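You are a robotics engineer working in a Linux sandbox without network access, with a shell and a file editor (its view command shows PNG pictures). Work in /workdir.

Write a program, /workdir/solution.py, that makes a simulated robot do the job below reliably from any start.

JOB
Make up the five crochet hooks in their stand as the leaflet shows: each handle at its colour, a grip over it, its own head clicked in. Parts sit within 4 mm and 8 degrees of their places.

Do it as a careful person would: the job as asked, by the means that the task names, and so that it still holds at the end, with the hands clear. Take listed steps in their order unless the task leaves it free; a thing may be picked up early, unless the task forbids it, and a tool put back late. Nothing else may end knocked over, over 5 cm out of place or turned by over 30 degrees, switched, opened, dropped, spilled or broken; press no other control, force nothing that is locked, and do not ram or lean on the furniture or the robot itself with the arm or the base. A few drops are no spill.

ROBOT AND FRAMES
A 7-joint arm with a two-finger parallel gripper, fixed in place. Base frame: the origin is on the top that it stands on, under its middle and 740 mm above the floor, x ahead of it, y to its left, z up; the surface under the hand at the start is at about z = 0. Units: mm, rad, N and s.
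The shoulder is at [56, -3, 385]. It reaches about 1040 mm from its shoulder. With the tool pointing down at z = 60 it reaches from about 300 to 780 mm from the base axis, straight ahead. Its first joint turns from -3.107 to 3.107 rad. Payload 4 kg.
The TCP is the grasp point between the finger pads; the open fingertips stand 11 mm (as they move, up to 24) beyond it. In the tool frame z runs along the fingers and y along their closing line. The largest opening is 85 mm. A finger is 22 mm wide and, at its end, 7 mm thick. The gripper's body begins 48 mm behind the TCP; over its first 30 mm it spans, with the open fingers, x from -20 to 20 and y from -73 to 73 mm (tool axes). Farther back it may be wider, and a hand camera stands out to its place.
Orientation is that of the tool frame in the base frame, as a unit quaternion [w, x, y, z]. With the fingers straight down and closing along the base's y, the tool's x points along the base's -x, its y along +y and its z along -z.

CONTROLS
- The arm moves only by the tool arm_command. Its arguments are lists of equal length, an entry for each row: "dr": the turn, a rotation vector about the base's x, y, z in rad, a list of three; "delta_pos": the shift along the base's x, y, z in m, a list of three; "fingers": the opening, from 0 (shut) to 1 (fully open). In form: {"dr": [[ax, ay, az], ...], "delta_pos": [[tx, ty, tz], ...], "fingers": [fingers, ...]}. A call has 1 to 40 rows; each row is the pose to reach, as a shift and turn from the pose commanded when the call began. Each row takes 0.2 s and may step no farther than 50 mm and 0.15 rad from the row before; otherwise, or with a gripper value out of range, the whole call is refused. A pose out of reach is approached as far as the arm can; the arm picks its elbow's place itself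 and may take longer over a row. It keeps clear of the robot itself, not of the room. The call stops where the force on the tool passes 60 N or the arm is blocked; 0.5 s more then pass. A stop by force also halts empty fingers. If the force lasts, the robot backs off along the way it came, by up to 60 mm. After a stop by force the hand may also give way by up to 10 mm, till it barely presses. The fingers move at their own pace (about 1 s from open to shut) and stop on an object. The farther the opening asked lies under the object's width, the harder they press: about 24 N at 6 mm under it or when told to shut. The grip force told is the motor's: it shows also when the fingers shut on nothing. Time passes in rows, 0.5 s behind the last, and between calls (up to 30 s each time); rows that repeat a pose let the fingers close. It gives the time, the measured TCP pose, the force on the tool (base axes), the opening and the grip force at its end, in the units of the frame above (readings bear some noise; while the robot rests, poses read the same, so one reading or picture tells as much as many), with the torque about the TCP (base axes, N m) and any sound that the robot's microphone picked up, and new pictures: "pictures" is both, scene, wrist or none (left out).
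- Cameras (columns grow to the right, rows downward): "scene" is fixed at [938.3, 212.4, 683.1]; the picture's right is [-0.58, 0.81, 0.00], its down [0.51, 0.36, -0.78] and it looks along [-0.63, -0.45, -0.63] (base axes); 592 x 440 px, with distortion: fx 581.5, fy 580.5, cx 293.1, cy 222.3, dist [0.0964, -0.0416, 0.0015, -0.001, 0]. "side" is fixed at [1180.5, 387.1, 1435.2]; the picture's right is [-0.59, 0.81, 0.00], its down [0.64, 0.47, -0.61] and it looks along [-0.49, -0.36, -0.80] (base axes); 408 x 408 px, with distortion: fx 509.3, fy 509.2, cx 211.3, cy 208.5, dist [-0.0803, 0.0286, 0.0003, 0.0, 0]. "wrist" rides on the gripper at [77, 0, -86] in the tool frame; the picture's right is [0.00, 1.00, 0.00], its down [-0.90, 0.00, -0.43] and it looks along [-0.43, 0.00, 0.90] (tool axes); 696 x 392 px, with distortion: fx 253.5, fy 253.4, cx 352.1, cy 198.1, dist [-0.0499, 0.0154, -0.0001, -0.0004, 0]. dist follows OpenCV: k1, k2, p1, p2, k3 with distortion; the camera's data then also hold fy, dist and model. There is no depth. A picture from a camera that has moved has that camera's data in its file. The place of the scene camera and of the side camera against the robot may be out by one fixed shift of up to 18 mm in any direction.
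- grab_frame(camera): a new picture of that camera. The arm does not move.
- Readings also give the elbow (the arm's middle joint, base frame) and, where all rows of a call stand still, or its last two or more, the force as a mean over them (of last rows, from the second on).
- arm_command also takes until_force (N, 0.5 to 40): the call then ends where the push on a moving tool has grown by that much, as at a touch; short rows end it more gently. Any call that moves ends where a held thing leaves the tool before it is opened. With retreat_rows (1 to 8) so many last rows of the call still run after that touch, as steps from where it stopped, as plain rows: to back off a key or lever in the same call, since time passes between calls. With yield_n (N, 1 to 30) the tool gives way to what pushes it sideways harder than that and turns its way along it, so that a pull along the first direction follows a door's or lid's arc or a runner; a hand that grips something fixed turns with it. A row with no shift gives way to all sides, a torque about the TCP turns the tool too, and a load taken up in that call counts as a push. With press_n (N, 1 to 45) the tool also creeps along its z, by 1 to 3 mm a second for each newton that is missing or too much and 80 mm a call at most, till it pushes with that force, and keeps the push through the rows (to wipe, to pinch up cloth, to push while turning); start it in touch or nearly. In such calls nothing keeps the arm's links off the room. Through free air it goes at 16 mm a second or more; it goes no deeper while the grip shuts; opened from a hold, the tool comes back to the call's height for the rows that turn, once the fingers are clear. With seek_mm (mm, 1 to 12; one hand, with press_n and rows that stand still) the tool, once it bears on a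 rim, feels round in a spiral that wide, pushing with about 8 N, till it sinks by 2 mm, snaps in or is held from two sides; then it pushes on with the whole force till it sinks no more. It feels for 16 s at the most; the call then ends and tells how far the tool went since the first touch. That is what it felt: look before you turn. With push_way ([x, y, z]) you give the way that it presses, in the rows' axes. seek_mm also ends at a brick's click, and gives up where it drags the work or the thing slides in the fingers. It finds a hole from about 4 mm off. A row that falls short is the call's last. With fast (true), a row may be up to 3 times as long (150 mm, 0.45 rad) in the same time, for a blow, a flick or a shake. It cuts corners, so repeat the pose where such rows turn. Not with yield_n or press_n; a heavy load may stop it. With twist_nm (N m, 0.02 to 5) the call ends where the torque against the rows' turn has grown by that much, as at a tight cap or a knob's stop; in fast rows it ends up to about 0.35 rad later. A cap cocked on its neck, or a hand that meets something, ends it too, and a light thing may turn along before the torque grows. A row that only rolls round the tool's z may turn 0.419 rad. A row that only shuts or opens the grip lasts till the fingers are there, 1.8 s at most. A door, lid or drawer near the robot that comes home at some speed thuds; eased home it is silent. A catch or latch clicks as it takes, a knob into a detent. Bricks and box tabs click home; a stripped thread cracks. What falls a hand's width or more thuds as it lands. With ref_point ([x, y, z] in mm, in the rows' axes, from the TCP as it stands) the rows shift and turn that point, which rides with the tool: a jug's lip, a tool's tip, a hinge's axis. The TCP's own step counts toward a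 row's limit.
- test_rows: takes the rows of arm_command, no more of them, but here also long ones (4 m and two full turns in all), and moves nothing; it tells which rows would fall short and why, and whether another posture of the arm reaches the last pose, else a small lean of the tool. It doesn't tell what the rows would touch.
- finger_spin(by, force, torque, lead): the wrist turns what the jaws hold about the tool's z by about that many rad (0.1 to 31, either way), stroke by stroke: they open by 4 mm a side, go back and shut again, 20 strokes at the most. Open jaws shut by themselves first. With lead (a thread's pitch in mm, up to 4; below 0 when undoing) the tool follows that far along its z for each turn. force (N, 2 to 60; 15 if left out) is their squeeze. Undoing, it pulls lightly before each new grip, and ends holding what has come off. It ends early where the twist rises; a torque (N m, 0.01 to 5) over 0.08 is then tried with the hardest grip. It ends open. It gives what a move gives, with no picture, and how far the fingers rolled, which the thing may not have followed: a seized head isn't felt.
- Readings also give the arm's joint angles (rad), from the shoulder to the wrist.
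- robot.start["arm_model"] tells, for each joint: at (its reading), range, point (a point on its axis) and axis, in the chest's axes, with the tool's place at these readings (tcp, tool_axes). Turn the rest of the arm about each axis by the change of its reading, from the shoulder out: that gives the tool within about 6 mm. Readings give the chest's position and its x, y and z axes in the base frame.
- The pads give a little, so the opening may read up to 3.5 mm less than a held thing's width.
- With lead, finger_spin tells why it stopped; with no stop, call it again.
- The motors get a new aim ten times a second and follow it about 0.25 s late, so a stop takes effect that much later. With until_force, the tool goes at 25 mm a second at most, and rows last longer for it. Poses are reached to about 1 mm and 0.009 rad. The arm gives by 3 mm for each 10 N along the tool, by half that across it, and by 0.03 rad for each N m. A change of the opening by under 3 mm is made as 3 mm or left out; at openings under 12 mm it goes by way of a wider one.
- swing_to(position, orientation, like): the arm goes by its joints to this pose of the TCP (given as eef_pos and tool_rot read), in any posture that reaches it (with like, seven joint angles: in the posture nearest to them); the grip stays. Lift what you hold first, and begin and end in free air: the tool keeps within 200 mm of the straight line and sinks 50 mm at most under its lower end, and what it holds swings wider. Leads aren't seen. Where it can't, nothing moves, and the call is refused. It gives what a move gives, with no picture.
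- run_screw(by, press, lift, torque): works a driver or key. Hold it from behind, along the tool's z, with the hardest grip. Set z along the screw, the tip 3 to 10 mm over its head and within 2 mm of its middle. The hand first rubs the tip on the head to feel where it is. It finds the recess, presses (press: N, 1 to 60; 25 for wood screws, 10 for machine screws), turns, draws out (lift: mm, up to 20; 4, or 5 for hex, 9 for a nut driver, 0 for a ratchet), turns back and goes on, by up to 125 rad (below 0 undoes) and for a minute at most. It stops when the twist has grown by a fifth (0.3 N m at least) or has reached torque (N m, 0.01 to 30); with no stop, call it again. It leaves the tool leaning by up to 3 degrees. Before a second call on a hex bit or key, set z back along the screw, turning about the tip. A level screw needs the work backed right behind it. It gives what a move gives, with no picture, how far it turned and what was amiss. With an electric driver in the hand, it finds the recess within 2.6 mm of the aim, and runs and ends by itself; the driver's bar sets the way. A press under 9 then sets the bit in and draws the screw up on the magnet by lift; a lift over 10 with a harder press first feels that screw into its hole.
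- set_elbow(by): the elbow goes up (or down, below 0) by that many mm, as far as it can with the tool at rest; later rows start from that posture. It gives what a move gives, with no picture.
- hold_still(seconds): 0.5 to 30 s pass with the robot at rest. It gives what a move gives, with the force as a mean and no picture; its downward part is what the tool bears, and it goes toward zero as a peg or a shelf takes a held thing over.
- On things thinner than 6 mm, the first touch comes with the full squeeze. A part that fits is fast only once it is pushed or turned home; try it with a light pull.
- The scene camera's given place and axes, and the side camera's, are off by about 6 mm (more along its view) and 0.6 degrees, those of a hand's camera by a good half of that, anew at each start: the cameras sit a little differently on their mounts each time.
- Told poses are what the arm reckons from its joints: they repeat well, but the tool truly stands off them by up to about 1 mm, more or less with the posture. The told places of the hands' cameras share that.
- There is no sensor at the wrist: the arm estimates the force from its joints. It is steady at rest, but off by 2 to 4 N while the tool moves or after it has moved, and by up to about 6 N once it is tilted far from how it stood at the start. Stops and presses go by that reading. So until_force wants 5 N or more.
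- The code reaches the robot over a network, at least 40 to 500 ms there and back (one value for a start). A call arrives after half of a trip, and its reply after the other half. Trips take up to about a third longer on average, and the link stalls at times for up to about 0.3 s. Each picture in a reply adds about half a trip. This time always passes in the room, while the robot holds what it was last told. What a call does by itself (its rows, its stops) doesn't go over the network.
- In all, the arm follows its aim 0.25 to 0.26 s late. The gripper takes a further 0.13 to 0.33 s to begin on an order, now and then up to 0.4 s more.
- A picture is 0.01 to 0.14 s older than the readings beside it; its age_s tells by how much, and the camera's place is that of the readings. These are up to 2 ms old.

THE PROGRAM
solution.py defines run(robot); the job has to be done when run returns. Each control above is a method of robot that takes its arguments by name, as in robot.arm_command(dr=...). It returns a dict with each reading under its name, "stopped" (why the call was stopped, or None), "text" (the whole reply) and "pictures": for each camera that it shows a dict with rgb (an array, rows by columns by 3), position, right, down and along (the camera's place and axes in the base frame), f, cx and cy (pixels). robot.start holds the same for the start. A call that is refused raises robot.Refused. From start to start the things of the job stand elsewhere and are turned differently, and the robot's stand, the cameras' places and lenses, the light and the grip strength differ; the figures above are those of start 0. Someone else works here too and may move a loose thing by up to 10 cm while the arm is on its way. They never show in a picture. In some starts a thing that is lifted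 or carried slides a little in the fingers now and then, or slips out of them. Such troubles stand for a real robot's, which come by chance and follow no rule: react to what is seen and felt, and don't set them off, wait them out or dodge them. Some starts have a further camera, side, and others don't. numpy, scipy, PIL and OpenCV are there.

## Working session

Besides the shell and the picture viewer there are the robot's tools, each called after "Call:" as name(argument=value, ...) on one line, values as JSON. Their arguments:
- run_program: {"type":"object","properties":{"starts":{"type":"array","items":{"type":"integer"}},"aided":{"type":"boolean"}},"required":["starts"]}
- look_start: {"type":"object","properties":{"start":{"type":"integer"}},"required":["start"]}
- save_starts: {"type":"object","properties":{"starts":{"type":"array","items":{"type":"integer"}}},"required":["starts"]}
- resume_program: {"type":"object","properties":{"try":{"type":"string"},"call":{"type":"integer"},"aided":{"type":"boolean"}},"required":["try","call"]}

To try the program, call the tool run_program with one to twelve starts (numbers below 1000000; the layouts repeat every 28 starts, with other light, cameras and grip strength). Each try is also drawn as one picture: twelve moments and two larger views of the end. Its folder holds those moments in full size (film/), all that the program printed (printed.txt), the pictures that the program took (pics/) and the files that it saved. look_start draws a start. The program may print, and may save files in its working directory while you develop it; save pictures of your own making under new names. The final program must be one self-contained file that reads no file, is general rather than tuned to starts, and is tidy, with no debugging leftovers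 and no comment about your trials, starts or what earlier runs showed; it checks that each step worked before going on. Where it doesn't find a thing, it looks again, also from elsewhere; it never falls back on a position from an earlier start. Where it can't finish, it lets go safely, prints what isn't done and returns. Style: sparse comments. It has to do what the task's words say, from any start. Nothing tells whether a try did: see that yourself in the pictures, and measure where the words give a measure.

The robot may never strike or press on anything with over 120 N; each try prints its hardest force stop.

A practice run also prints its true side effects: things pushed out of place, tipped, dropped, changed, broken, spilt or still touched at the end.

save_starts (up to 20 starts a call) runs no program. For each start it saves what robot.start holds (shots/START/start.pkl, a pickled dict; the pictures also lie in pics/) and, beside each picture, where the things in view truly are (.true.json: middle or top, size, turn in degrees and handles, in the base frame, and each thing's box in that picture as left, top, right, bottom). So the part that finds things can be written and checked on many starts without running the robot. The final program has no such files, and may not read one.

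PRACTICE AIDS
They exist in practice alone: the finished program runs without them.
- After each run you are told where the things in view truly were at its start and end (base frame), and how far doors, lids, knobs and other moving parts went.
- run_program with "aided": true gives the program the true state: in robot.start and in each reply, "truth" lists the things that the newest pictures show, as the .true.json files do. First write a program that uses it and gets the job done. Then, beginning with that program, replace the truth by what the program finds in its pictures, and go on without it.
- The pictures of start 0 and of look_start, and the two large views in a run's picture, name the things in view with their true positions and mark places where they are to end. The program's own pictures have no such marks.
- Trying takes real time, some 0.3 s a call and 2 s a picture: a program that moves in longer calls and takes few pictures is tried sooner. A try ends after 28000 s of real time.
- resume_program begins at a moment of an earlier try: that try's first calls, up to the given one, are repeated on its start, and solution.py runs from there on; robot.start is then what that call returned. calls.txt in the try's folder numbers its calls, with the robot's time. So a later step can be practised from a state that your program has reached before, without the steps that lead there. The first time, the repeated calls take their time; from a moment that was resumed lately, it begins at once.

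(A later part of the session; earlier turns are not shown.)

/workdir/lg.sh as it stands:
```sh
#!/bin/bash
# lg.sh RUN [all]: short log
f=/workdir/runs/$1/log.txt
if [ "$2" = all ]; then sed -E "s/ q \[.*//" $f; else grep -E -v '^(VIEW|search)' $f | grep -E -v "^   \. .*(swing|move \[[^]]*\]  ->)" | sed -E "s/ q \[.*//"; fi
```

```bash
cd /workdir && ./lg.sh 013_start0 all | grep -v "^search" | grep -B14 -A6 "TROUBLE" | cut -c1-220; echo =======; cat runs/013_start10/log.txt | grep -v "^search" | grep -m1 -B28 -A60 "TROUBLE" | cut -c1-240
```

```text
close_in a grip score 0.95 share 0.69 [-0.25  0.5  -0.04] [ 0.02 -0.05]
FITTED grip 4 [-0.25  0.5  -0.04]
   . 406.4 swing [ 187.6 -334.3  159.9] [-1.14  0.62 -0.    1.94  0.1   0.78  0.28] -> [187.5, -334.1, 159.2]  F [1.2, 1.1, 0.0] gap 33.2 
GRASP a grip [ 184.9 -331.6   19.5] cost 0.71 tilt -12
   . 408.2 move [ 187.6 -334.3  159.9]  -> [188.0, -334.5, 159.9]  F [0.7, 0.9, -0.4] gap 38.1 
VIEW 74
close_in a grip score 0.94 share 1.00 [ 0.17  0.33 -0.01] [0.35 0.17]
   . 412.7 move [ 187.8 -334.    79.9] {'until_force': 12} -> [187.4, -333.7, 79.9]  F [0.9, 0.9, 0.9] gap 38.1 
VIEW 75
close_in a grip score 0.94 share 0.92 [-0.2   0.09 -0.03] [0.35 0.1 ]
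   . 415.4 move [ 187.6 -333.9   39.8] {'until_force': 12} -> [187.2, -333.5, 39.6]  F [0.8, 0.5, 0.8] gap 38.1 
   . 418.1 move [ 187.6 -333.9   39.8]  -> [187.2, -333.6, 39.7] stopped in row 1: the held thing left the tool; the commanded pose is  F [0.7, 0.6, 0.8] gap 28.8 
   . 420.2 move [ 187.2 -333.6   39.7]  -> [187.3, -333.6, 39.7]  F [0.7, 0.4, 0.9] gap 27.9 
closed 27.9 0.1
TROUBLE a grip is not in the hand
   . 421.6 move [ 187.2 -333.6   39.7]  -> [187.3, -333.6, 39.6]  F [0.7, 0.4, 1.0] gap 38.1 
   . 423.7 move [ 187.2 -333.6  169.7]  -> [187.6, -333.2, 170.1]  F [0.6, 1.4, -1.0] gap 38.1 
   . 427.7 swing [ 386.8 -308.6  310. ] [-0.76  0.42 -0.    1.64 -0.    1.08 -0.76] -> [386.8, -308.4, 310.3]  F [-1.8, 2.4, -0.6] gap 38.1 
   . 429.7 move [ 386.8 -308.6  310. ]  -> [386.6, -308.5, 310.3]  F [-1.8, 2.4, -0.5] gap 0.0 
VIEW 76
   . 432.0 swing [ 550.9 -190.   310. ] [-0.37  0.59 -0.    1.36 -0.    1.2  -1.15] -> [551.5, -189.6, 310.3]  F [-1.4, 1.2, -1.2] gap 0.0 
=======
GRASP the yellow handle [126.42 644.35  56.9 ] cost 0.05 tilt -0
   . 109.3 move [126.4 644.3 208.5]  -> [126.6, 645.0, 208.8]  F [-1.4, -1.0, 1.1] gap 26.9  q [ 1.47  0.99  0.01  0.9  -0.01  1.25  0.37]
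VIEW 18
close_in the yellow handle score 0.96 share 0.99 [-0.37 -0.26 -0.  ] [-0.11 -0.38]
   . 113.6 move [126.  644.  128.5] {'until_force': 12} -> [126.1, 643.8, 128.4]  F [-1.4, 0.6, -0.4] gap 26.9  q [ 1.47  1.08  0.    0.98 -0.    1.09  0.37]
VIEW 19
close_in the yellow handle score 0.96 share 0.94 [ 0.28  0.11 -0.  ] [ 0.17 -0.24]
   . 116.2 move [126.4 644.1  88.5] {'until_force': 12} -> [126.4, 643.8, 88.3]  F [-0.4, 0.4, 0.3] gap 26.9  q [ 1.47  1.13  0.    0.99 -0.    1.02  0.37]
   . 117.6 move [126.4 644.1  88.5]  -> [126.4, 643.8, 88.3]  F [-0.3, 0.4, 0.3] gap 10.9  q [ 1.47  1.13  0.    0.99 -0.    1.02  0.37]
   . 118.8 move [126.4 644.1  88.5]  -> [126.4, 643.8, 88.3]  F [-0.3, 0.4, 0.3] gap 10.9  q [ 1.47  1.13  0.    0.99 -0.    1.02  0.37]
closed 10.9 28.9
   . 120.0 move [126.4 644.1  88.5]  -> [126.4, 643.8, 88.3]  F [-0.4, 0.3, 0.3] gap 10.9  q [ 1.47  1.13  0.    0.99 -0.    1.02  0.37]
VIEW 20
TRUE handle off(part axes) [-0.3 -0.3  0.3] tilt 0 pred tilt 0 yaw -93.0 [6.0, 92.0] gap 10.9 29.2 
   . 121.4 move [126.4 644.1 113.5]  -> [126.3, 644.1, 113.6]  F [0.4, 1.1, 0.9] gap 10.9  q [1.47 1.1  0.   0.98 0.   1.06 0.37]
   . 122.6 move [126.4 644.1 113.5]  -> [126.3, 644.1, 113.5]  F [0.4, 1.2, 0.9] gap 10.9  q [1.47 1.1  0.   0.98 0.   1.06 0.37]
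VIEW 21
TRUE handle off(part axes) [ 0.3 -0.1  0.2] tilt 0 pred tilt 0 yaw -93.0 [31.0, 117.0] gap 10.9 29.1 
   . 123.8 move [126.4 644.1 208.5]  -> [126.5, 643.8, 208.7]  F [-0.8, 0.3, 0.3] gap 10.9  q [ 1.46  0.98 -0.01  0.91  0.01  1.25  0.36]
   . 125.0 move [126.4 644.1 208.5]  -> [126.4, 644.1, 208.4]  F [-0.8, 0.4, 0.6] gap 10.9  q [ 1.46  0.98 -0.01  0.91  0.01  1.25  0.36]
VIEW 22
TRUE handle off(part axes) [-0.1 -0.1  0.2] tilt 0 pred tilt 0 yaw -93.0 [126.0, 212.0] gap 10.9 29.0 
   . 127.1 swing [295.1 529.4 207.5] [1.15 0.82 0.   1.27 0.   1.06 0.68] -> [295.2, 529.1, 207.5]  F [0.4, 0.2, 1.3] gap 10.9  q [ 1.13  0.82 -0.04  1.27  0.04  1.06  0.66]
   . 128.3 move [295.1 529.4 207.5]  -> [295.0, 529.3, 207.1]  F [0.5, 0.1, 1.2] gap 10.9  q [ 1.13  0.82 -0.04  1.27  0.04  1.06  0.66]
VIEW 23
TRUE handle off(part axes) [0.1 0.3 0.2] tilt 0 pred tilt 0 yaw -93.0 [125.0, 211.0] gap 10.9 28.4 
stand score 0.39 share 0.50 [ 402.94  144.39 -186.32]
   . 129.4 move [295.1 529.4 247.5]  -> [295.3, 528.8, 246.9]  F [0.9, 0.6, 1.7] gap 10.9  q [ 1.13  0.78 -0.05  1.22  0.04  1.15  0.66]
TROUBLE the arm finds no way there
   . 130.3 move [295.1 529.4 260. ]  -> [295.1, 529.1, 259.7]  F [0.9, 0.6, 0.9] gap 10.9  q [ 1.14  0.76 -0.02  1.2   0.02  1.18  0.67]
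   . 132.2 swing [126.4 644.1 208.5] [1.47 0.98 0.   0.92 0.   1.24 0.36] -> [126.2, 644.3, 208.2]  F [1.1, -0.6, -0.9] gap 10.9  q [ 1.46  0.98 -0.02  0.91  0.02  1.25  0.36]
   . 137.8 move [126.4 644.1  88.5] {'until_force': 8} -> [126.4, 644.0, 88.3]  F [1.2, 0.8, 0.9] gap 10.9  q [ 1.45  1.13 -0.03  0.99  0.04  1.02  0.35]
   . 139.0 move [126.4 644.1  88.5]  -> [126.4, 644.0, 88.4]  F [1.2, 0.7, 1.1] gap 21.6  q [ 1.45  1.13 -0.03  0.99  0.04  1.02  0.35]
   . 140.2 move [126.4 644.1 108.5]  -> [126.4, 643.8, 108.3]  F [0.5, 1.4, -0.9] gap 21.6  q [ 1.45  1.1  -0.03  0.99  0.04  1.05  0.35]
   . 141.2 move [126.4 644.1 153.5]  -> [126.4, 643.6, 153.6]  F [-0.4, -0.2, 0.0] gap 0.0  q [ 1.45  1.04 -0.04  0.96  0.04  1.14  0.35]
   . 142.2 move [126.4 644.1 198.5]  -> [126.3, 643.6, 198.4]  F [2.2, 1.8, 0.0] gap 0.0  q [ 1.45  0.99 -0.04  0.93  0.04  1.22  0.35]
   . 143.1 move [126.4 644.1 243.5]  -> [126.1, 643.7, 243.9]  F [0.3, 0.4, -2.9] gap 0.0  q [ 1.45  0.95 -0.05  0.87  0.04  1.32  0.35]
   . 144.1 move [126.4 644.1 288.5]  -> [126.0, 643.8, 288.7]  F [1.2, -1.0, 0.7] gap 0.0  q [ 1.45  0.92 -0.05  0.78  0.04  1.44  0.35]
   . 148.8 swing [554.8 466.5 310. ] [ 0.76  1.06  0.    0.42 -0.    1.66 -1.  ] -> [553.7, 467.6, 309.5]  F [-1.8, 2.3, -0.2] gap 0.0  q [ 0.76  1.06  0.03  0.43 -0.02  1.66 -0.99]
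   . 150.0 move [554.8 466.5 310. ]  -> [553.8, 467.3, 309.5]  F [-1.8, 2.2, -0.4] gap 0.0  q [ 0.76  1.05  0.03  0.43 -0.02  1.66 -0.99]
VIEW 24
   . 151.6 swing [455.2 553.4 310. ] [ 0.95  1.06  0.    0.42 -0.    1.66 -1.19] -> [455.1, 553.5, 309.4]  F [0.2, -0.4, 0.9] gap 0.0  q [ 0.95  1.06  0.03  0.42 -0.03  1.66 -1.18]
   . 152.8 move [455.2 553.4 310. ]  -> [455.1, 553.3, 309.9]  F [0.5, -0.1, 0.9] gap 0.0  q [ 0.95  1.06  0.03  0.42 -0.03  1.66 -1.18]
VIEW 25
   . 163.3 swing [533.1 446.4 310. ] [0.76 0.93 0.   0.7  0.   1.51 2.14] -> [533.4, 446.4, 310.3]  F [-0.4, 0.6, 1.0] gap 0.0  q [ 0.74  0.92 -0.06  0.7   0.04  1.51  2.12]
   . 164.5 move [533.1 446.4 310. ]  -> [533.3, 446.4, 310.2]  F [-0.3, 0.6, 0.9] gap 0.0  q [ 0.74  0.93 -0.06  0.7   0.04  1.51  2.12]
VIEW 26
   . 165.6 swing [540.3 452.8 310. ] [0.76 0.96 0.   0.62 0.   1.55 2.14] -> [539.9, 452.7, 309.2]  F [0.6, -0.4, 0.0] gap 0.0  q [ 0.74  0.96 -0.06  0.63  0.04  1.54  2.12]
   . 166.8 move [540.3 452.8 310. ]  -> [539.9, 452.7, 309.6]  F [0.6, -0.5, 0.0] gap 0.0  q [ 0.74  0.96 -0.06  0.63  0.04  1.54  2.12]
VIEW 27
   . 169.6 swing [295.3 528.8 275. ] [1.15 0.74 0.   1.19 0.   1.21 1.86] -> [295.0, 529.1, 274.8]  F [1.0, 0.5, 1.9] gap 0.0  q [ 1.13  0.74 -0.04  1.18  0.04  1.22  1.83]
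   . 170.6 move [295.3 528.8 230. ]  -> [295.1, 528.1, 230.2]  F [1.1, 1.1, 0.4] gap 0.0  q [ 1.12  0.79 -0.05  1.25  0.05  1.1   1.82]
   . 171.8 move [295.3 528.8 230. ]  -> [295.0, 528.1, 230.4]  F [1.0, 1.1, 0.2] gap 0.0  q [ 1.12  0.79 -0.05  1.25  0.04  1.1   1.82]
VIEW 28
   . 181.6 swing [295.3 528.8 230. ] [ 1.15  0.79  0.    1.25 -0.    1.1  -1.29] -> [295.4, 528.8, 230.3]  F [1.1, 0.9, -1.5] gap 0.0  q [ 1.16  0.79  0.02  1.25 -0.02  1.1  -1.27]
   . 182.8 move [295.3 528.8 230. ]  -> [295.4, 528.8, 230.4]  F [1.2, 0.8, -1.4] gap 0.0  q [ 1.16  0.79  0.02  1.25 -0.02  1.1  -1.27]
VIEW 29
check ('handle', 3) 0.59
missing [('handle', 'green', 1), ('handle', 'red', 1), ('handle', 'blue', 1), ('handle', 'yellow', 1)]
   . 197.7 swing [320.4 149.2 310. ] [0.52 0.11 0.   2.09 0.   0.95 2.49] -> [320.0, 149.5, 310.0]  F [-0.5, 0.9, 1.0] gap 0.0  q [ 0.46  0.11 -0.07  2.09  0.01  0.94  2.48]
   . 198.9 move [320.4 149.2 310. ]  -> [320.1, 149.5, 309.9]  F [-0.5, 0.8, 0.9] gap 0.0  q [ 0.46  0.11 -0.07  2.09  0.01  0.94  2.48]
VIEW 30
missing [('handle', 'green', 1), ('handle', 'red', 1), ('handle', 'blue', 1), ('handle', 'yellow', 1)]
   . 202.8 swing [403.2 381.7 338.6] [ 0.81  0.53 -0.03  1.36  0.    1.25  2.16] -> [403.1, 382.4, 338.8]  F [0.8, -0.5, 0.3] gap 0.0  q [ 0.78  0.54 -0.08  1.35  0.03  1.25  2.14]
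   . 205.4 swing [322.7 605.5 310. ] [1.16 0.96 0.   0.62 0.   1.55 1.85] -> [322.7, 605.7, 309.8]  F [-1.1, 0.9, 0.1] gap 0.0  q [ 1.16  0.96 -0.01  0.62  0.    1.55  1.85]
   . 206.6 move [322.7 605.5 310. ]  -> [322.8, 605.7, 309.9]  F [-1.0, 0.8, 0.1] gap 0.0  q [ 1.16  0.96 -0.01  0.62  0.    1.55  1.85]
VIEW 31
missing [('handle', 'green', 1), ('handle', 'red', 1), ('handle', 'blue', 1), ('handle', 'yellow', 1)]
   . 214.2 swing [104.1 527.5 331.9] [ 1.48  0.58 -0.    1.3   0.    1.26 -0.05] -> [103.9, 527.6, 332.0]  F [1.0, -0.4, 0.1] gap 0.0  q [ 1.48  0.58  0.    1.3   0.    1.26 -0.04]
refused it found no way there; nothing moved
   . 215.1 move [104.1 527.5 355. ]  -> [103.8, 527.1, 354.8]  F [2.0, -0.3, -0.7] gap 0.0  q [ 1.48  0.56 -0.    1.26  0.    1.32 -0.05]
refused it found no way there; nothing moved
   . 216.2 move [104.1 527.5 400. ]  -> [103.8, 527.1, 399.9]  F [0.3, -0.6, 0.2] gap 0.0  q [ 1.48  0.54 -0.01  1.15  0.    1.45 -0.05]
refused it found no way there; nothing moved
   . 217.2 move [104.1 527.5 445. ]  -> [103.8, 527.2, 445.2]  F [-0.6, -0.8, -0.2] gap 0.0  q [ 1.48  0.53 -0.01  1.01  0.    1.59 -0.05]
refused it found no way there; nothing moved
   . 218.3 move [104.1 527.5 490. ]  -> [103.6, 527.3, 490.4]  F [1.2, 0.1, 0.1] gap 0.0  q [ 1.48  0.55 -0.01  0.85  0.01  1.74 -0.05]
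refused it found no way there; nothing moved
   . 219.4 move [104.1 527.5 535. ]  -> [103.9, 527.0, 534.3]  F [1.1, -0.7, -0.3] gap 0.0  q [ 1.48  0.59 -0.01  0.63  0.01  1.92 -0.05]
refused it found no way there; nothing moved
   . 220.5 move [104.1 527.5 580. ]  -> [103.9, 526.6, 561.5]  F [-0.5, -0.9, -0.2] gap 0.0 {'out of reach, approached as far as the arm can': 'row 2 (row 2: joint 6 at its end (1 is at the shoulder); short by 19.0 mm and 0.0 rad)'} q [ 1.4
refused it found no way there; nothing moved
look_from the arm finds no way there
refused it found no way there; nothing moved
refused it found no way there; nothing moved
refused it found no way there; nothing moved
refused it found no way there; nothing moved
refused it found no way there; nothing moved
refused it found no way there; nothing moved
```

```bash
cd /workdir && grep -n "left the tool" runs/013_start*/calls.txt | head -3 | cut -c1-600; grep -c "left the tool" runs/01[0-3]*/log.txt; head -5 runs/013_start0/calls.txt | cut -c1-300; echo =======; cat runs/013_start8/log.txt | grep -v "^search" | grep -m1 -B26 -A8 "TROUBLE" | cut -c1-240;  echo =======; cat runs/013_start21/log.txt | grep -v "^search" | grep -m1 -B8 -A3 "TROUBLE" | cut -c1-240
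```

```text
runs/010_start0/log.txt:0
runs/011_start14/log.txt:0
runs/012_start0/log.txt:0
runs/012_start10/log.txt:0
runs/012_start8/log.txt:0
runs/013_start0/log.txt:2
runs/013_start10/log.txt:0
runs/013_start21/log.txt:1
runs/013_start8/log.txt:2
1 1.9 s arm_command
2 10.1 s swing_to
3 11.4 s arm_command
4 13.5 s swing_to
5 14.8 s arm_command
=======
close_in a grip score 0.85 share 0.97 [ 0.43 -0.56  0.02] [-0.49  0.2 ]
   . 457.7 move [ 948.2 -338.3   69.5] {'until_force': 12} -> [947.9, -338.2, 69.2]  F [2.7, 0.4, -1.4] gap 37.3  q [-0.31  1.57 -0.03  0.64 -0.77 -0.3   0.69]
VIEW 83
close_in a grip score 0.91 share 0.96 [ 0.17 -0.09 -0.01] [-0.51  0.23]
   . 460.3 move [ 948.4 -338.4   29.4] {'until_force': 12} -> [948.4, -338.6, 29.3]  F [2.4, 0.7, -0.7] gap 37.3  q [-0.3   1.68 -0.01  0.52 -0.81 -0.28  0.71]
   . 461.5 move [ 948.4 -338.4   29.4]  -> [948.4, -338.5, 29.4]  F [2.2, 0.7, -0.7] gap 19.2  q [-0.3   1.68 -0.01  0.52 -0.81 -0.28  0.71]
   . 462.5 move [ 948.4 -338.4   29.4]  -> [948.4, -338.6, 29.3] stopped in row 3: the held thing left the tool; the commanded pose is  F [1.9, 0.8, -0.5] gap 20.5  q [-0.3   1.68 -0.01  0.52 -0.81 -0.28  0.71]
closed 20.5 2.3
   . 463.7 move [ 948.4 -338.6   29.3]  -> [948.4, -338.5, 29.3]  F [1.9, 0.9, -0.4] gap 19.7  q [-0.3   1.68 -0.01  0.52 -0.81 -0.28  0.71]
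VIEW 84
TRUE grip off(part axes) [ 1.8 -0.4  0.1] tilt 0 pred tilt 0 yaw -96.0 [0.0, 39.0] gap 19.7 3.5 BIG
   . 465.2 move [ 948.4 -338.4   54.4]  -> [948.4, -338.3, 54.5]  F [2.6, 1.0, -1.7] gap 19.7  q [-0.3   1.61 -0.01  0.6  -0.78 -0.29  0.69]
   . 466.4 move [ 948.4 -338.4   54.4]  -> [948.5, -338.2, 54.4]  F [2.5, 1.0, -1.6] gap 19.7  q [-0.3   1.61 -0.01  0.6  -0.78 -0.29  0.69]
VIEW 85
TRUE grip off(part axes) [ 1.6 -0.1  0.3] tilt 0 pred tilt 0 yaw -96.0 [25.0, 64.0] gap 19.7 4.0 
   . 468.4 move [ 948.4 -338.4  149.4]  -> [948.7, -338.7, 149.8]  F [3.4, -0.3, -1.4] gap 19.7  q [-0.29  1.4   0.04  0.77 -0.87 -0.25  0.72]
   . 470.4 move [ 948.4 -338.4  149.4]  -> [948.7, -338.8, 150.1]  F [3.4, -0.3, -1.4] gap 19.7  q [-0.29  1.4   0.04  0.77 -0.87 -0.25  0.72]
VIEW 86
TRUE grip off(part axes) [ 0.5  0.1 -0.5] tilt 0 pred tilt 0 yaw -96.0 [121.0, 160.0] gap 19.7 3.6 
   . 473.3 swing [ 882.2 -360.8  195.7] [-0.17  1.36  0.02  0.83 -1.38 -0.77  0.85] -> [882.6, -360.8, 195.5]  F [4.5, -0.1, -0.4] gap 19.7  q [-0.18  1.36 -0.01  0.82 -1.37 -0.78  0.88]
   . 475.6 swing [ 719.  -315.8  171.6] [-0.05  1.32 -0.    0.89 -1.89 -1.28  0.99] -> [719.2, -315.0, 171.8]  F [4.6, -0.9, 0.6] gap 19.7  q [-0.06  1.33 -0.03  0.88 -1.87 -1.3   0.99]
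   . 476.9 move [ 719.  -315.8  171.6]  -> [719.2, -315.4, 171.6]  F [5.3, -0.7, 0.5] gap 19.7  q [-0.06  1.33 -0.03  0.88 -1.87 -1.3   0.99]
VIEW 87
TRUE grip off(part axes) [ 2.  -0.   0.3] tilt 0 pred tilt 0 yaw -156.0 [142.0, 181.0] gap 19.7 3.6 BIG
stand score 0.45 share 0.60 [ 247.53 -612.14  152.27]
   . 478.1 move [ 719.  -315.8  211.6]  -> [717.9, -315.9, 211.7]  F [3.9, -1.3, -0.2] gap 19.7  q [-0.07  1.25 -0.04  0.91 -1.88 -1.31  1.03]
TROUBLE the arm finds no way there
   . 479.4 move [ 719.  -315.8  260. ]  -> [718.6, -316.0, 260.0]  F [3.6, -1.0, 0.5] gap 19.7  q [-0.07  1.18 -0.05  0.92 -1.88 -1.34  1.1 ]
   . 481.8 swing [ 881.4 -366.3  248.6] [-0.19  1.29 -0.03  0.85 -1.38 -0.81  0.92] -> [882.0, -366.6, 248.6]  F [4.0, -1.0, -1.1] gap 19.7  q [-0.18  1.29 -0.02  0.84 -1.38 -0.8   0.92]
   . 484.6 swing [ 948.4 -338.4  149.4] [-0.3   1.4  -0.    0.78 -0.87 -0.27  0.75] -> [948.2, -338.3, 148.6]  F [3.2, -0.2, -1.0] gap 19.7  q [-0.3   1.4  -0.01  0.78 -0.85 -0.28  0.75]
   . 490.2 move [ 948.4 -338.4   29.4] {'until_force': 8} -> [947.9, -338.3, 29.5]  F [2.9, 0.8, -0.6] gap 19.7  q [-0.3   1.68 -0.01  0.52 -0.79 -0.29  0.69]
   . 491.5 move [ 948.4 -338.4   29.4]  -> [947.9, -338.3, 29.5]  F [2.8, 0.7, -0.7] gap 32.4  q [-0.3   1.68 -0.01  0.52 -0.79 -0.29  0.69]
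   . 492.7 move [ 948.4 -338.4   49.4]  -> [948.6, -338.3, 49.7]  F [3.1, 0.7, -1.6] gap 32.4  q [-0.3   1.63 -0.01  0.58 -0.78 -0.3   0.68]
   . 495.5 swing [ 921.4 -378.5  122.8] [-0.48  1.44 -0.01  0.53 -0.52  0.36  0.02] -> [921.7, -379.0, 123.5]  F [2.2, 1.3, -2.2] gap 32.4  q [-0.48  1.44 -0.02  0.54 -0.51  0.34  0.02]
   . 498.2 swing [ 766.8 -449.   196. ] [-0.65  1.25 -0.    0.47 -0.26  1.01 -0.65] -> [766.5, -449.1, 195.8]  F [0.5, 0.8, -0.7] gap 32.4  q [-0.65  1.25  0.    0.47 -0.26  1.01 -0.65]
=======
VIEW 38
TRUE handle off(part axes) [-0.  -0.1  0.2] tilt 0 pred tilt 0 yaw 117.0 [126.0, 212.0] gap 10.8 44.4 
   . 195.5 swing [ 177.8 -635.7  207.5] [-1.39  0.98 -0.    0.91  0.01  1.25  0.73] -> [177.4, -636.0, 208.1]  F [2.1, -0.7, -1.3] gap 10.8  q [-1.38  0.98  0.01  0.92 -0.01  1.24  0.73]
   . 196.7 move [ 177.8 -635.7  207.5]  -> [177.9, -635.8, 207.6]  F [2.1, -0.6, -1.4] gap 10.8  q [-1.38  0.98  0.01  0.92 -0.    1.24  0.73]
VIEW 39
TRUE handle off(part axes) [ 0.4 -0.8  0.1] tilt 0 pred tilt 0 yaw 116.0 [125.0, 211.0] gap 10.8 44.9 
stand score 0.35 share 0.56 [-358.34 -264.03  176.08]
   . 197.8 move [ 177.8 -635.7  247.5]  -> [177.9, -635.6, 246.9]  F [-0.3, 0.2, -0.6] gap 10.8  q [-1.38  0.95  0.02  0.85 -0.01  1.35  0.74]
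TROUBLE the arm finds no way there
   . 198.7 move [ 177.8 -635.7  260. ]  -> [177.7, -635.1, 260.3]  F [0.2, -0.2, -1.5] gap 10.8  q [-1.38  0.94  0.02  0.83 -0.01  1.38  0.74]
   . 200.5 swing [ 363.5 -581.1  208.5] [-1.09  1.   -0.    0.87  0.    1.27  0.44] -> [363.5, -581.0, 208.1]  F [-1.1, 0.0, 0.4] gap 10.8  q [-1.08  1.    0.02  0.87 -0.02  1.27  0.45]
   . 206.0 move [ 363.5 -581.1   88.5] {'until_force': 8} -> [363.8, -581.3, 88.3]  F [-0.3, -0.7, 0.7] gap 10.8  q [-1.08  1.15  0.03  0.95 -0.03  1.04  0.46]
```

```bash
cd /workdir && cat runs/013_start21/log.txt | grep -A400 "no longer" | grep -v -E "^search.*\[\]|^VIEW|check" | grep -v -E "^   \. .*  -> .*gap 0.0" | cut -c1-200 | head -90
```

```text
TROUBLE a grip is no longer where it was
   . 385.7 move [ -36.3 -484.1  210.3]  -> [-36.6, -484.1, 209.9]  F [-0.7, -0.8, -0.8] gap 37.5  q [-1.74  0.64  0.04  1.63 -0.04  0.87 -0.81]
   . 387.8 swing [ 133.1 -557.9  310. ] [-1.44  0.67 -0.    1.2  -0.    1.27 -1.13] -> [133.5, -558.1, 310.0]  F [-1.3, 0.4, 1.4] gap 37.5  q [-1.42  0.67  0.04  1.2  -0.02  1.26 -1.12]
   . 391.8 swing [ 306.2 -612.5  310. ] [-1.19  0.96 -0.    0.62 -0.    1.55 -1.38] -> [306.0, -612.6, 309.6]  F [-1.1, 0.5, 0.4] gap 0.0  q [-1.18  0.96  0.03  0.62 -0.02  1.56 -1.36]
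   . 398.5 swing [ 215.  -516.2  328.6] [-1.27  0.6   0.02  1.27 -0.01  1.27  0.29] -> [215.2, -516.6, 328.5]  F [0.8, -0.6, -0.3] gap 0.0  q [-1.27  0.6   0.03  1.27 -0.02  1.26  0.29]
   . 404.0 swing [ 133.3 -355.5  310. ] [-1.37  0.24 -0.    1.91  0.    0.99  1.94] -> [133.1, -355.7, 309.7]  F [0.5, -1.8, 0.4] gap 0.0  q [-1.37  0.24  0.    1.92  0.    0.98  1.94]
   . 407.8 swing [ 133.1 -557.9  310. ] [-1.44  0.67 -0.    1.2   0.    1.27  2.01] -> [133.1, -558.5, 309.9]  F [1.1, 0.8, 0.2] gap 0.0  q [-1.44  0.68 -0.    1.2   0.    1.27  2.01]
   . 411.2 swing [ -36.5 -484.2  230. ] [-1.77  0.61 -0.    1.6   0.    0.93  2.34] -> [-36.3, -484.2, 230.4]  F [0.8, -0.2, 1.2] gap 0.0  q [-1.77  0.61 -0.01  1.6   0.    0.92  2.34]
   . 422.1 swing [ -36.5 -484.2  230. ] [-1.77  0.61 -0.    1.6  -0.    0.93 -0.8 ] -> [-36.8, -484.3, 230.5]  F [0.0, -0.1, 0.6] gap 0.0  q [-1.74  0.61  0.05  1.6  -0.04  0.92 -0.76]
search head green False [(np.float64(0.87), [126.0, -291.0, 30.0])]
search head red False [(np.float64(0.77), [260.0, -358.0, 30.0])]
search head blue False [(np.float64(0.77), [81.0, -269.0, 30.0])]
search head purple False [(np.float64(0.87), [216.0, -336.0, 30.0])]
search head yellow False [(np.float64(0.88), [171.0, -313.0, 30.0])]
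search grip black False [(np.float64(0.84), [169.0, -763.0, 20.0]), (np.float64(0.83), [-8.0, -454.0, 19.0]), (np.float64(0.72), [234.0, -697.0, 19.0]), (np.float64(0.79), [16.0, -397.0, 19.0])]
search grip black True [(np.float64(0.74), [6.0, -537.0, 9.0])]
missing []
   . 429.7 swing [  -8.  -454.1  160.3] [-1.72  0.67 -0.    1.79 -0.    0.68 -1.16] -> [-7.7, -454.4, 160.1]  F [-0.4, -0.7, 1.3] gap 0.0  q [-1.7   0.67  0.04  1.79 -0.04  0.68 -1.11]
GRASP a grip [  -8.02 -454.13   19.5 ] cost 0.21 tilt -0
   . 431.6 move [  -8.  -454.1  160.3]  -> [-7.9, -454.4, 160.2]  F [-0.4, -0.7, 1.3] gap 38.1  q [-1.7   0.67  0.04  1.79 -0.04  0.68 -1.11]
close_in a grip score 0.94 share 0.99 [ 0.07 -0.02 -0.  ] [-0.   -0.08]
   . 436.0 move [  -7.9 -454.2   80.3] {'until_force': 12} -> [-7.8, -454.0, 80.2]  F [0.0, 0.5, 1.6] gap 38.1  q [-1.7   0.83  0.04  1.82 -0.07  0.49 -1.09]
close_in a grip score 0.96 share 0.95 [-0.21  0.06 -0.04] [-0.07 -0.05]
   . 438.4 move [  -8.2 -454.1   40.2] {'until_force': 12} -> [-7.9, -453.6, 40.4]  F [-0.6, -0.3, 1.6] gap 38.1  q [-1.7   0.92  0.04  1.81 -0.08  0.41 -1.08]
   . 440.0 move [  -8.2 -454.1   40.2]  -> [-7.8, -453.6, 40.4]  F [-0.8, 0.1, 1.5] gap 19.2  q [-1.7   0.92  0.04  1.81 -0.08  0.41 -1.08]
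   . 441.1 move [  -8.2 -454.1   40.2]  -> [-7.8, -453.7, 40.4]  F [-0.8, 0.1, 1.6] gap 19.2  q [-1.7   0.92  0.04  1.81 -0.08  0.41 -1.08]
closed 19.2 7.5
   . 442.3 move [  -8.2 -454.1   40.2]  -> [-7.8, -453.7, 40.4]  F [-0.8, 0.1, 1.6] gap 19.2  q [-1.7   0.92  0.04  1.81 -0.08  0.41 -1.08]
TRUE grip off(part axes) [-0.3  0.7  0.2] tilt 0 pred tilt 0 yaw -178.0 [0.0, 39.0] gap 19.2 7.0 
   . 443.7 move [  -8.2 -454.1   65.2]  -> [-8.0, -453.8, 65.7]  F [-0.3, 0.1, -1.0] gap 19.2  q [-1.7   0.87  0.03  1.82 -0.06  0.46 -1.1 ]
   . 444.8 move [  -8.2 -454.1   65.2]  -> [-7.8, -453.7, 65.2]  F [-0.3, 0.2, -1.1] gap 19.2  q [-1.7   0.87  0.03  1.82 -0.06  0.46 -1.1 ]
TRUE grip off(part axes) [-0.5 -0.4 -0.4] tilt 0 pred tilt 0 yaw -178.0 [25.0, 64.0] gap 19.2 7.4 
   . 446.2 move [  -8.2 -454.1  160.2]  -> [-8.3, -454.1, 160.8]  F [-0.8, 0.9, -1.6] gap 19.2  q [-1.69  0.67  0.06  1.79 -0.06  0.68 -1.1 ]
   . 447.3 move [  -8.2 -454.1  160.2]  -> [-8.0, -453.8, 160.2]  F [-0.9, 0.9, -1.6] gap 19.2  q [-1.69  0.67  0.06  1.79 -0.06  0.69 -1.1 ]
TRUE grip off(part axes) [-0.2 -0.2  0.4] tilt 0 pred tilt 0 yaw -178.0 [120.0, 159.0] gap 19.2 6.9 
   . 450.2 swing [  91.7 -472.4  182.3] [-1.5   0.65 -0.    1.72  0.    0.76 -1.77] -> [92.1, -471.8, 182.4]  F [-1.4, 0.0, -0.7] gap 19.2  q [-1.53  0.65 -0.04  1.72  0.04  0.76 -1.8 ]
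   . 451.3 move [  91.7 -472.4  182.3]  -> [91.8, -471.8, 182.3]  F [-1.5, -0.1, -0.7] gap 19.2  q [-1.53  0.66 -0.04  1.72  0.04  0.76 -1.8 ]
TRUE grip off(part axes) [-1.1  0.5 -0.3] tilt 0 pred tilt 0 yaw 160.0 [142.0, 181.0] gap 19.2 7.1 
stand score 0.79 share 0.98 [ 0.04 -0.19 -0.09]
   . 453.2 move [  91.7 -472.4  162.3] {'until_force': 12} -> [91.6, -472.5, 162.2]  F [-0.4, 0.2, 1.8] gap 19.2  q [-1.53  0.69 -0.04  1.74  0.04  0.72 -1.79]
TRUE grip off(part axes) [-1.1  0.  -0.5] tilt 0 pred tilt 0 yaw 160.0 [122.0, 161.0] gap 19.2 7.2 
TRUE grip off(part axes) [-1.1  0.  -0.5] tilt 0 pred tilt 0 yaw 160.0 [122.0, 161.0] gap 19.2 7.2 
stand score 0.77 share 0.98 [ 0.26 -0.1   0.  ]
close_in the green handle score 0.96 share 0.69 [ 0.38  0.32 -0.01] [-0.13  0.04]
handle top at [ 0.31  0.34 39.69]
   . 454.2 move [  77.5 -470.3  162.3]  -> [78.0, -470.3, 161.9]  F [0.5, -1.5, 0.1] gap 19.2  q [-1.56  0.69 -0.04  1.75  0.04  0.71 -1.76]
   . 455.8 move [  77.5 -470.3  143.3] {'until_force': 10} -> [77.4, -469.5, 143.0]  F [0.4, -0.2, 1.9] gap 19.2  q [-1.55  0.72 -0.03  1.76  0.03  0.66 -1.76]
   . 457.9 move [  77.5 -470.3  132.3] {'until_force': 12} -> [77.4, -470.6, 132.5]  F [0.6, 0.1, 0.2] gap 19.2  q [-1.55  0.74 -0.02  1.76  0.03  0.64 -1.76]
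ENTER grip lag 0.2
   . 462.5 move [  77.5 -470.3   96.6] {'until_force': 14} -> [77.5, -470.9, 98.4]  F [0.3, 1.0, 5.3] gap 21.3  q [-1.56  0.81 -0.03  1.77  0.05  0.56 -1.78]
HOME grip short -0.2
   . 463.2 move [  77.5 -470.3   98.9]  -> [77.5, -469.9, 98.5]  F [0.3, -0.3, 1.8] gap 21.3  q [-1.56  0.81 -0.03  1.78  0.05  0.56 -1.78]
   . 464.4 move [  77.5 -470.3   98.9]  -> [77.5, -469.9, 98.4]  F [0.2, -0.2, 1.3] gap 32.4  q [-1.56  0.81 -0.03  1.78  0.05  0.56 -1.78]
   . 465.5 move [  77.5 -470.3  118.9]  -> [77.5, -469.9, 119.1]  F [-0.7, -0.2, -0.8] gap 32.4  q [-1.56  0.77 -0.03  1.77  0.04  0.6  -1.78]
   . 466.9 move [  77.5 -470.3  168.9]  -> [77.5, -470.4, 169.0]  F [0.4, -0.3, 0.7] gap 32.4  q [-1.55  0.67 -0.02  1.74  0.02  0.73 -1.76]
close_in a grip score 0.95 share 0.75 [-0.77  0.62 -0.02] [-0.02 -0.01]
FITTED grip 0 [-0.77  0.62 -0.02]
   . 471.5 swing [ 145.9 -607.4  165. ] [-1.44  0.91 -0.01  1.22 -0.    0.96 -0.73] -> [145.8, -606.9, 164.8]  F [-1.7, 0.5, -0.8] gap 32.4  q [-1.44  0.91 -0.    1.22 -0.01  0.96 -0.72]
   . 475.2 swing [ 233.3 -695.5  160.2] [-1.34  1.15 -0.    0.71 -0.03  1.18  0.3 ] -> [233.0, -695.2, 159.7]  F [-1.0, 0.8, 0.5] gap 32.4  q [-1.34  1.15  0.    0.71 -0.04  1.18  0.3 ]
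GRASP a grip [ 234.27 -697.12   19.5 ] cost 0.48 tilt 6
   . 477.0 move [ 233.3 -695.5  160.2]  -> [232.9, -695.1, 159.6]  F [-1.0, 0.9, 0.5] gap 37.3  q [-1.34  1.15  0.    0.71 -0.04  1.18  0.3 ]
close_in a grip score 0.90 share 1.00 [-0.06  0.29 -0.  ] [-0.09  0.26]
   . 481.3 move [ 233.3 -695.2   80.2] {'until_force': 12} -> [233.1, -695.0, 80.1]  F [0.4, -1.0, 1.3] gap 37.3  q [-1.34  1.25  0.    0.75 -0.04  1.04  0.31]
close_in a grip score 0.73 share 0.94 [-0.31  0.1  -0.03] [-0.07  0.2 ]
   . 483.8 move [ 232.9 -695.1   40.1] {'until_force': 12} -> [233.1, -695.5, 40.0]  F [-0.4, -0.2, 1.8] gap 37.3  q [-1.34  1.31  0.01  0.74 -0.04  0.99  0.31]
   . 484.9 move [ 232.9 -695.1   40.1]  -> [233.1, -695.4, 39.8]  F [-0.6, -0.6, 1.7] gap 20.0  q [-1.34  1.31  0.01  0.74 -0.04  0.99  0.31]
   . 486.1 move [ 232.9 -695.1   40.1]  -> [233.1, -695.4, 39.8]  F [-0.6, -0.7, 1.7] gap 20.0  q [-1.34  1.31  0.01  0.74 -0.04  0.99  0.31]
closed 20.0 5.6
   . 487.2 move [ 232.9 -695.1   40.1]  -> [233.1, -695.4, 39.8]  F [-0.6, -0.6, 1.6] gap 20.0  q [-1.34  1.31  0.01  0.74 -0.04  0.99  0.31]
TRUE grip off(part axes) [ 0.6 -0.1  0.8] tilt 0 pred tilt 0 yaw -42.0 [0.0, 40.0] gap 20.0 4.8 
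   . 488.6 move [ 232.9 -695.1   65.1]  -> [233.4, -695.0, 65.8]  F [0.8, -0.3, -0.7] gap 20.0  q [-1.34  1.27  0.01  0.75 -0.04  1.02  0.31]
   . 489.8 move [ 232.9 -695.1   65.1]  -> [233.1, -694.9, 65.0]  F [1.0, -0.7, -0.3] gap 20.0  q [-1.34  1.27  0.01  0.75 -0.04  1.02  0.31]
TRUE grip off(part axes) [ 0.6 -0.1  0.3] tilt 0 pred tilt 0 yaw -42.0 [25.0, 65.0] gap 20.0 4.7 
   . 491.0 move [ 232.9 -695.1  160.1]  -> [232.9, -694.7, 160.0]  F [0.8, 0.0, -0.4] gap 20.0  q [-1.34  1.15  0.01  0.71 -0.04  1.18  0.3 ]
   . 492.1 move [ 232.9 -695.1  160.1]  -> [233.2, -695.1, 160.2]  F [-0.1, -0.3, -0.1] gap 20.0  q [-1.34  1.15  0.01  0.71 -0.04  1.18  0.31]
TRUE grip off(part axes) [ 0.8 -0.1  0.3] tilt 0 pred tilt 0 yaw -42.0 [120.0, 160.0] gap 20.0 4.9 
   . 494.1 swing [ 183.6 -629.8  182.2] [-1.39  0.92 -0.    1.15 -0.03  0.98  0.22] -> [183.1, -629.9, 182.1]  F [1.1, -0.4, -0.2] gap 20.0  q [-1.37  0.92  0.04  1.15 -0.06  0.97  0.24]
   . 495.3 move [ 183.6 -629.8  182.2]  -> [183.3, -630.0, 181.7]  F [1.2, -0.4, -0.3] gap 20.0  q [-1.37  0.92  0.04  1.15 -0.06  0.98  0.24]
TRUE grip off(part axes) [0.7 0.  0.8] tilt 0 pred tilt 0 yaw -50.0 [142.0, 181.0] gap 20.0 4.7 
stand score 0.40 share 0.94 [-0.27  0.54  0.  ]
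   . 497.2 move [ 183.6 -629.8  162.2] {'until_force': 12} -> [183.6, -629.7, 162.1]  F [0.5, -0.8, 1.5] gap 20.0  q [-1.37  0.94  0.04  1.17 -0.06  0.93  0.25]
TRUE grip off(part axes) [0.1 0.3 0.4] tilt 0 pred tilt 0 yaw -50.0 [122.0, 162.0] gap 20.0 5.1 
TRUE grip off(part axes) [0.1 0.3 0.4] tilt 0 pred tilt 0 yaw -50.0 [122.0, 162.0] gap 20.0 5.1 
stand score 0.42 share 0.94 [-0.02  0.15 -0.02]
close_in the yellow handle score 0.96 share 0.71 [ 1.11 -1.41 -0.01] [ 0.21 -0.31]
handle top at [ 1.22 -1.58 39.69]
   . 498.2 move [ 190.2 -644.5  162.2]  -> [190.6, -645.0, 162.3]  F [-0.2, 0.9, 0.2] gap 20.0  q [-1.36  0.98  0.04  1.08 -0.06  0.98  0.24]
   . 499.7 move [ 190.2 -644.5  143.2] {'until_force': 10} -> [190.0, -644.2, 143.0]  F [0.5, -0.5, 0.9] gap 20.0  q [-1.36  1.    0.04  1.1  -0.06  0.94  0.24]
   . 501.9 move [ 190.2 -644.5  132.2] {'until_force': 12} -> [190.1, -644.1, 132.0]  F [0.6, 0.1, 2.0] gap 20.0  q [-1.36  1.02  0.04  1.1  -0.06  0.92  0.24]
ENTER grip lag -0.2
```

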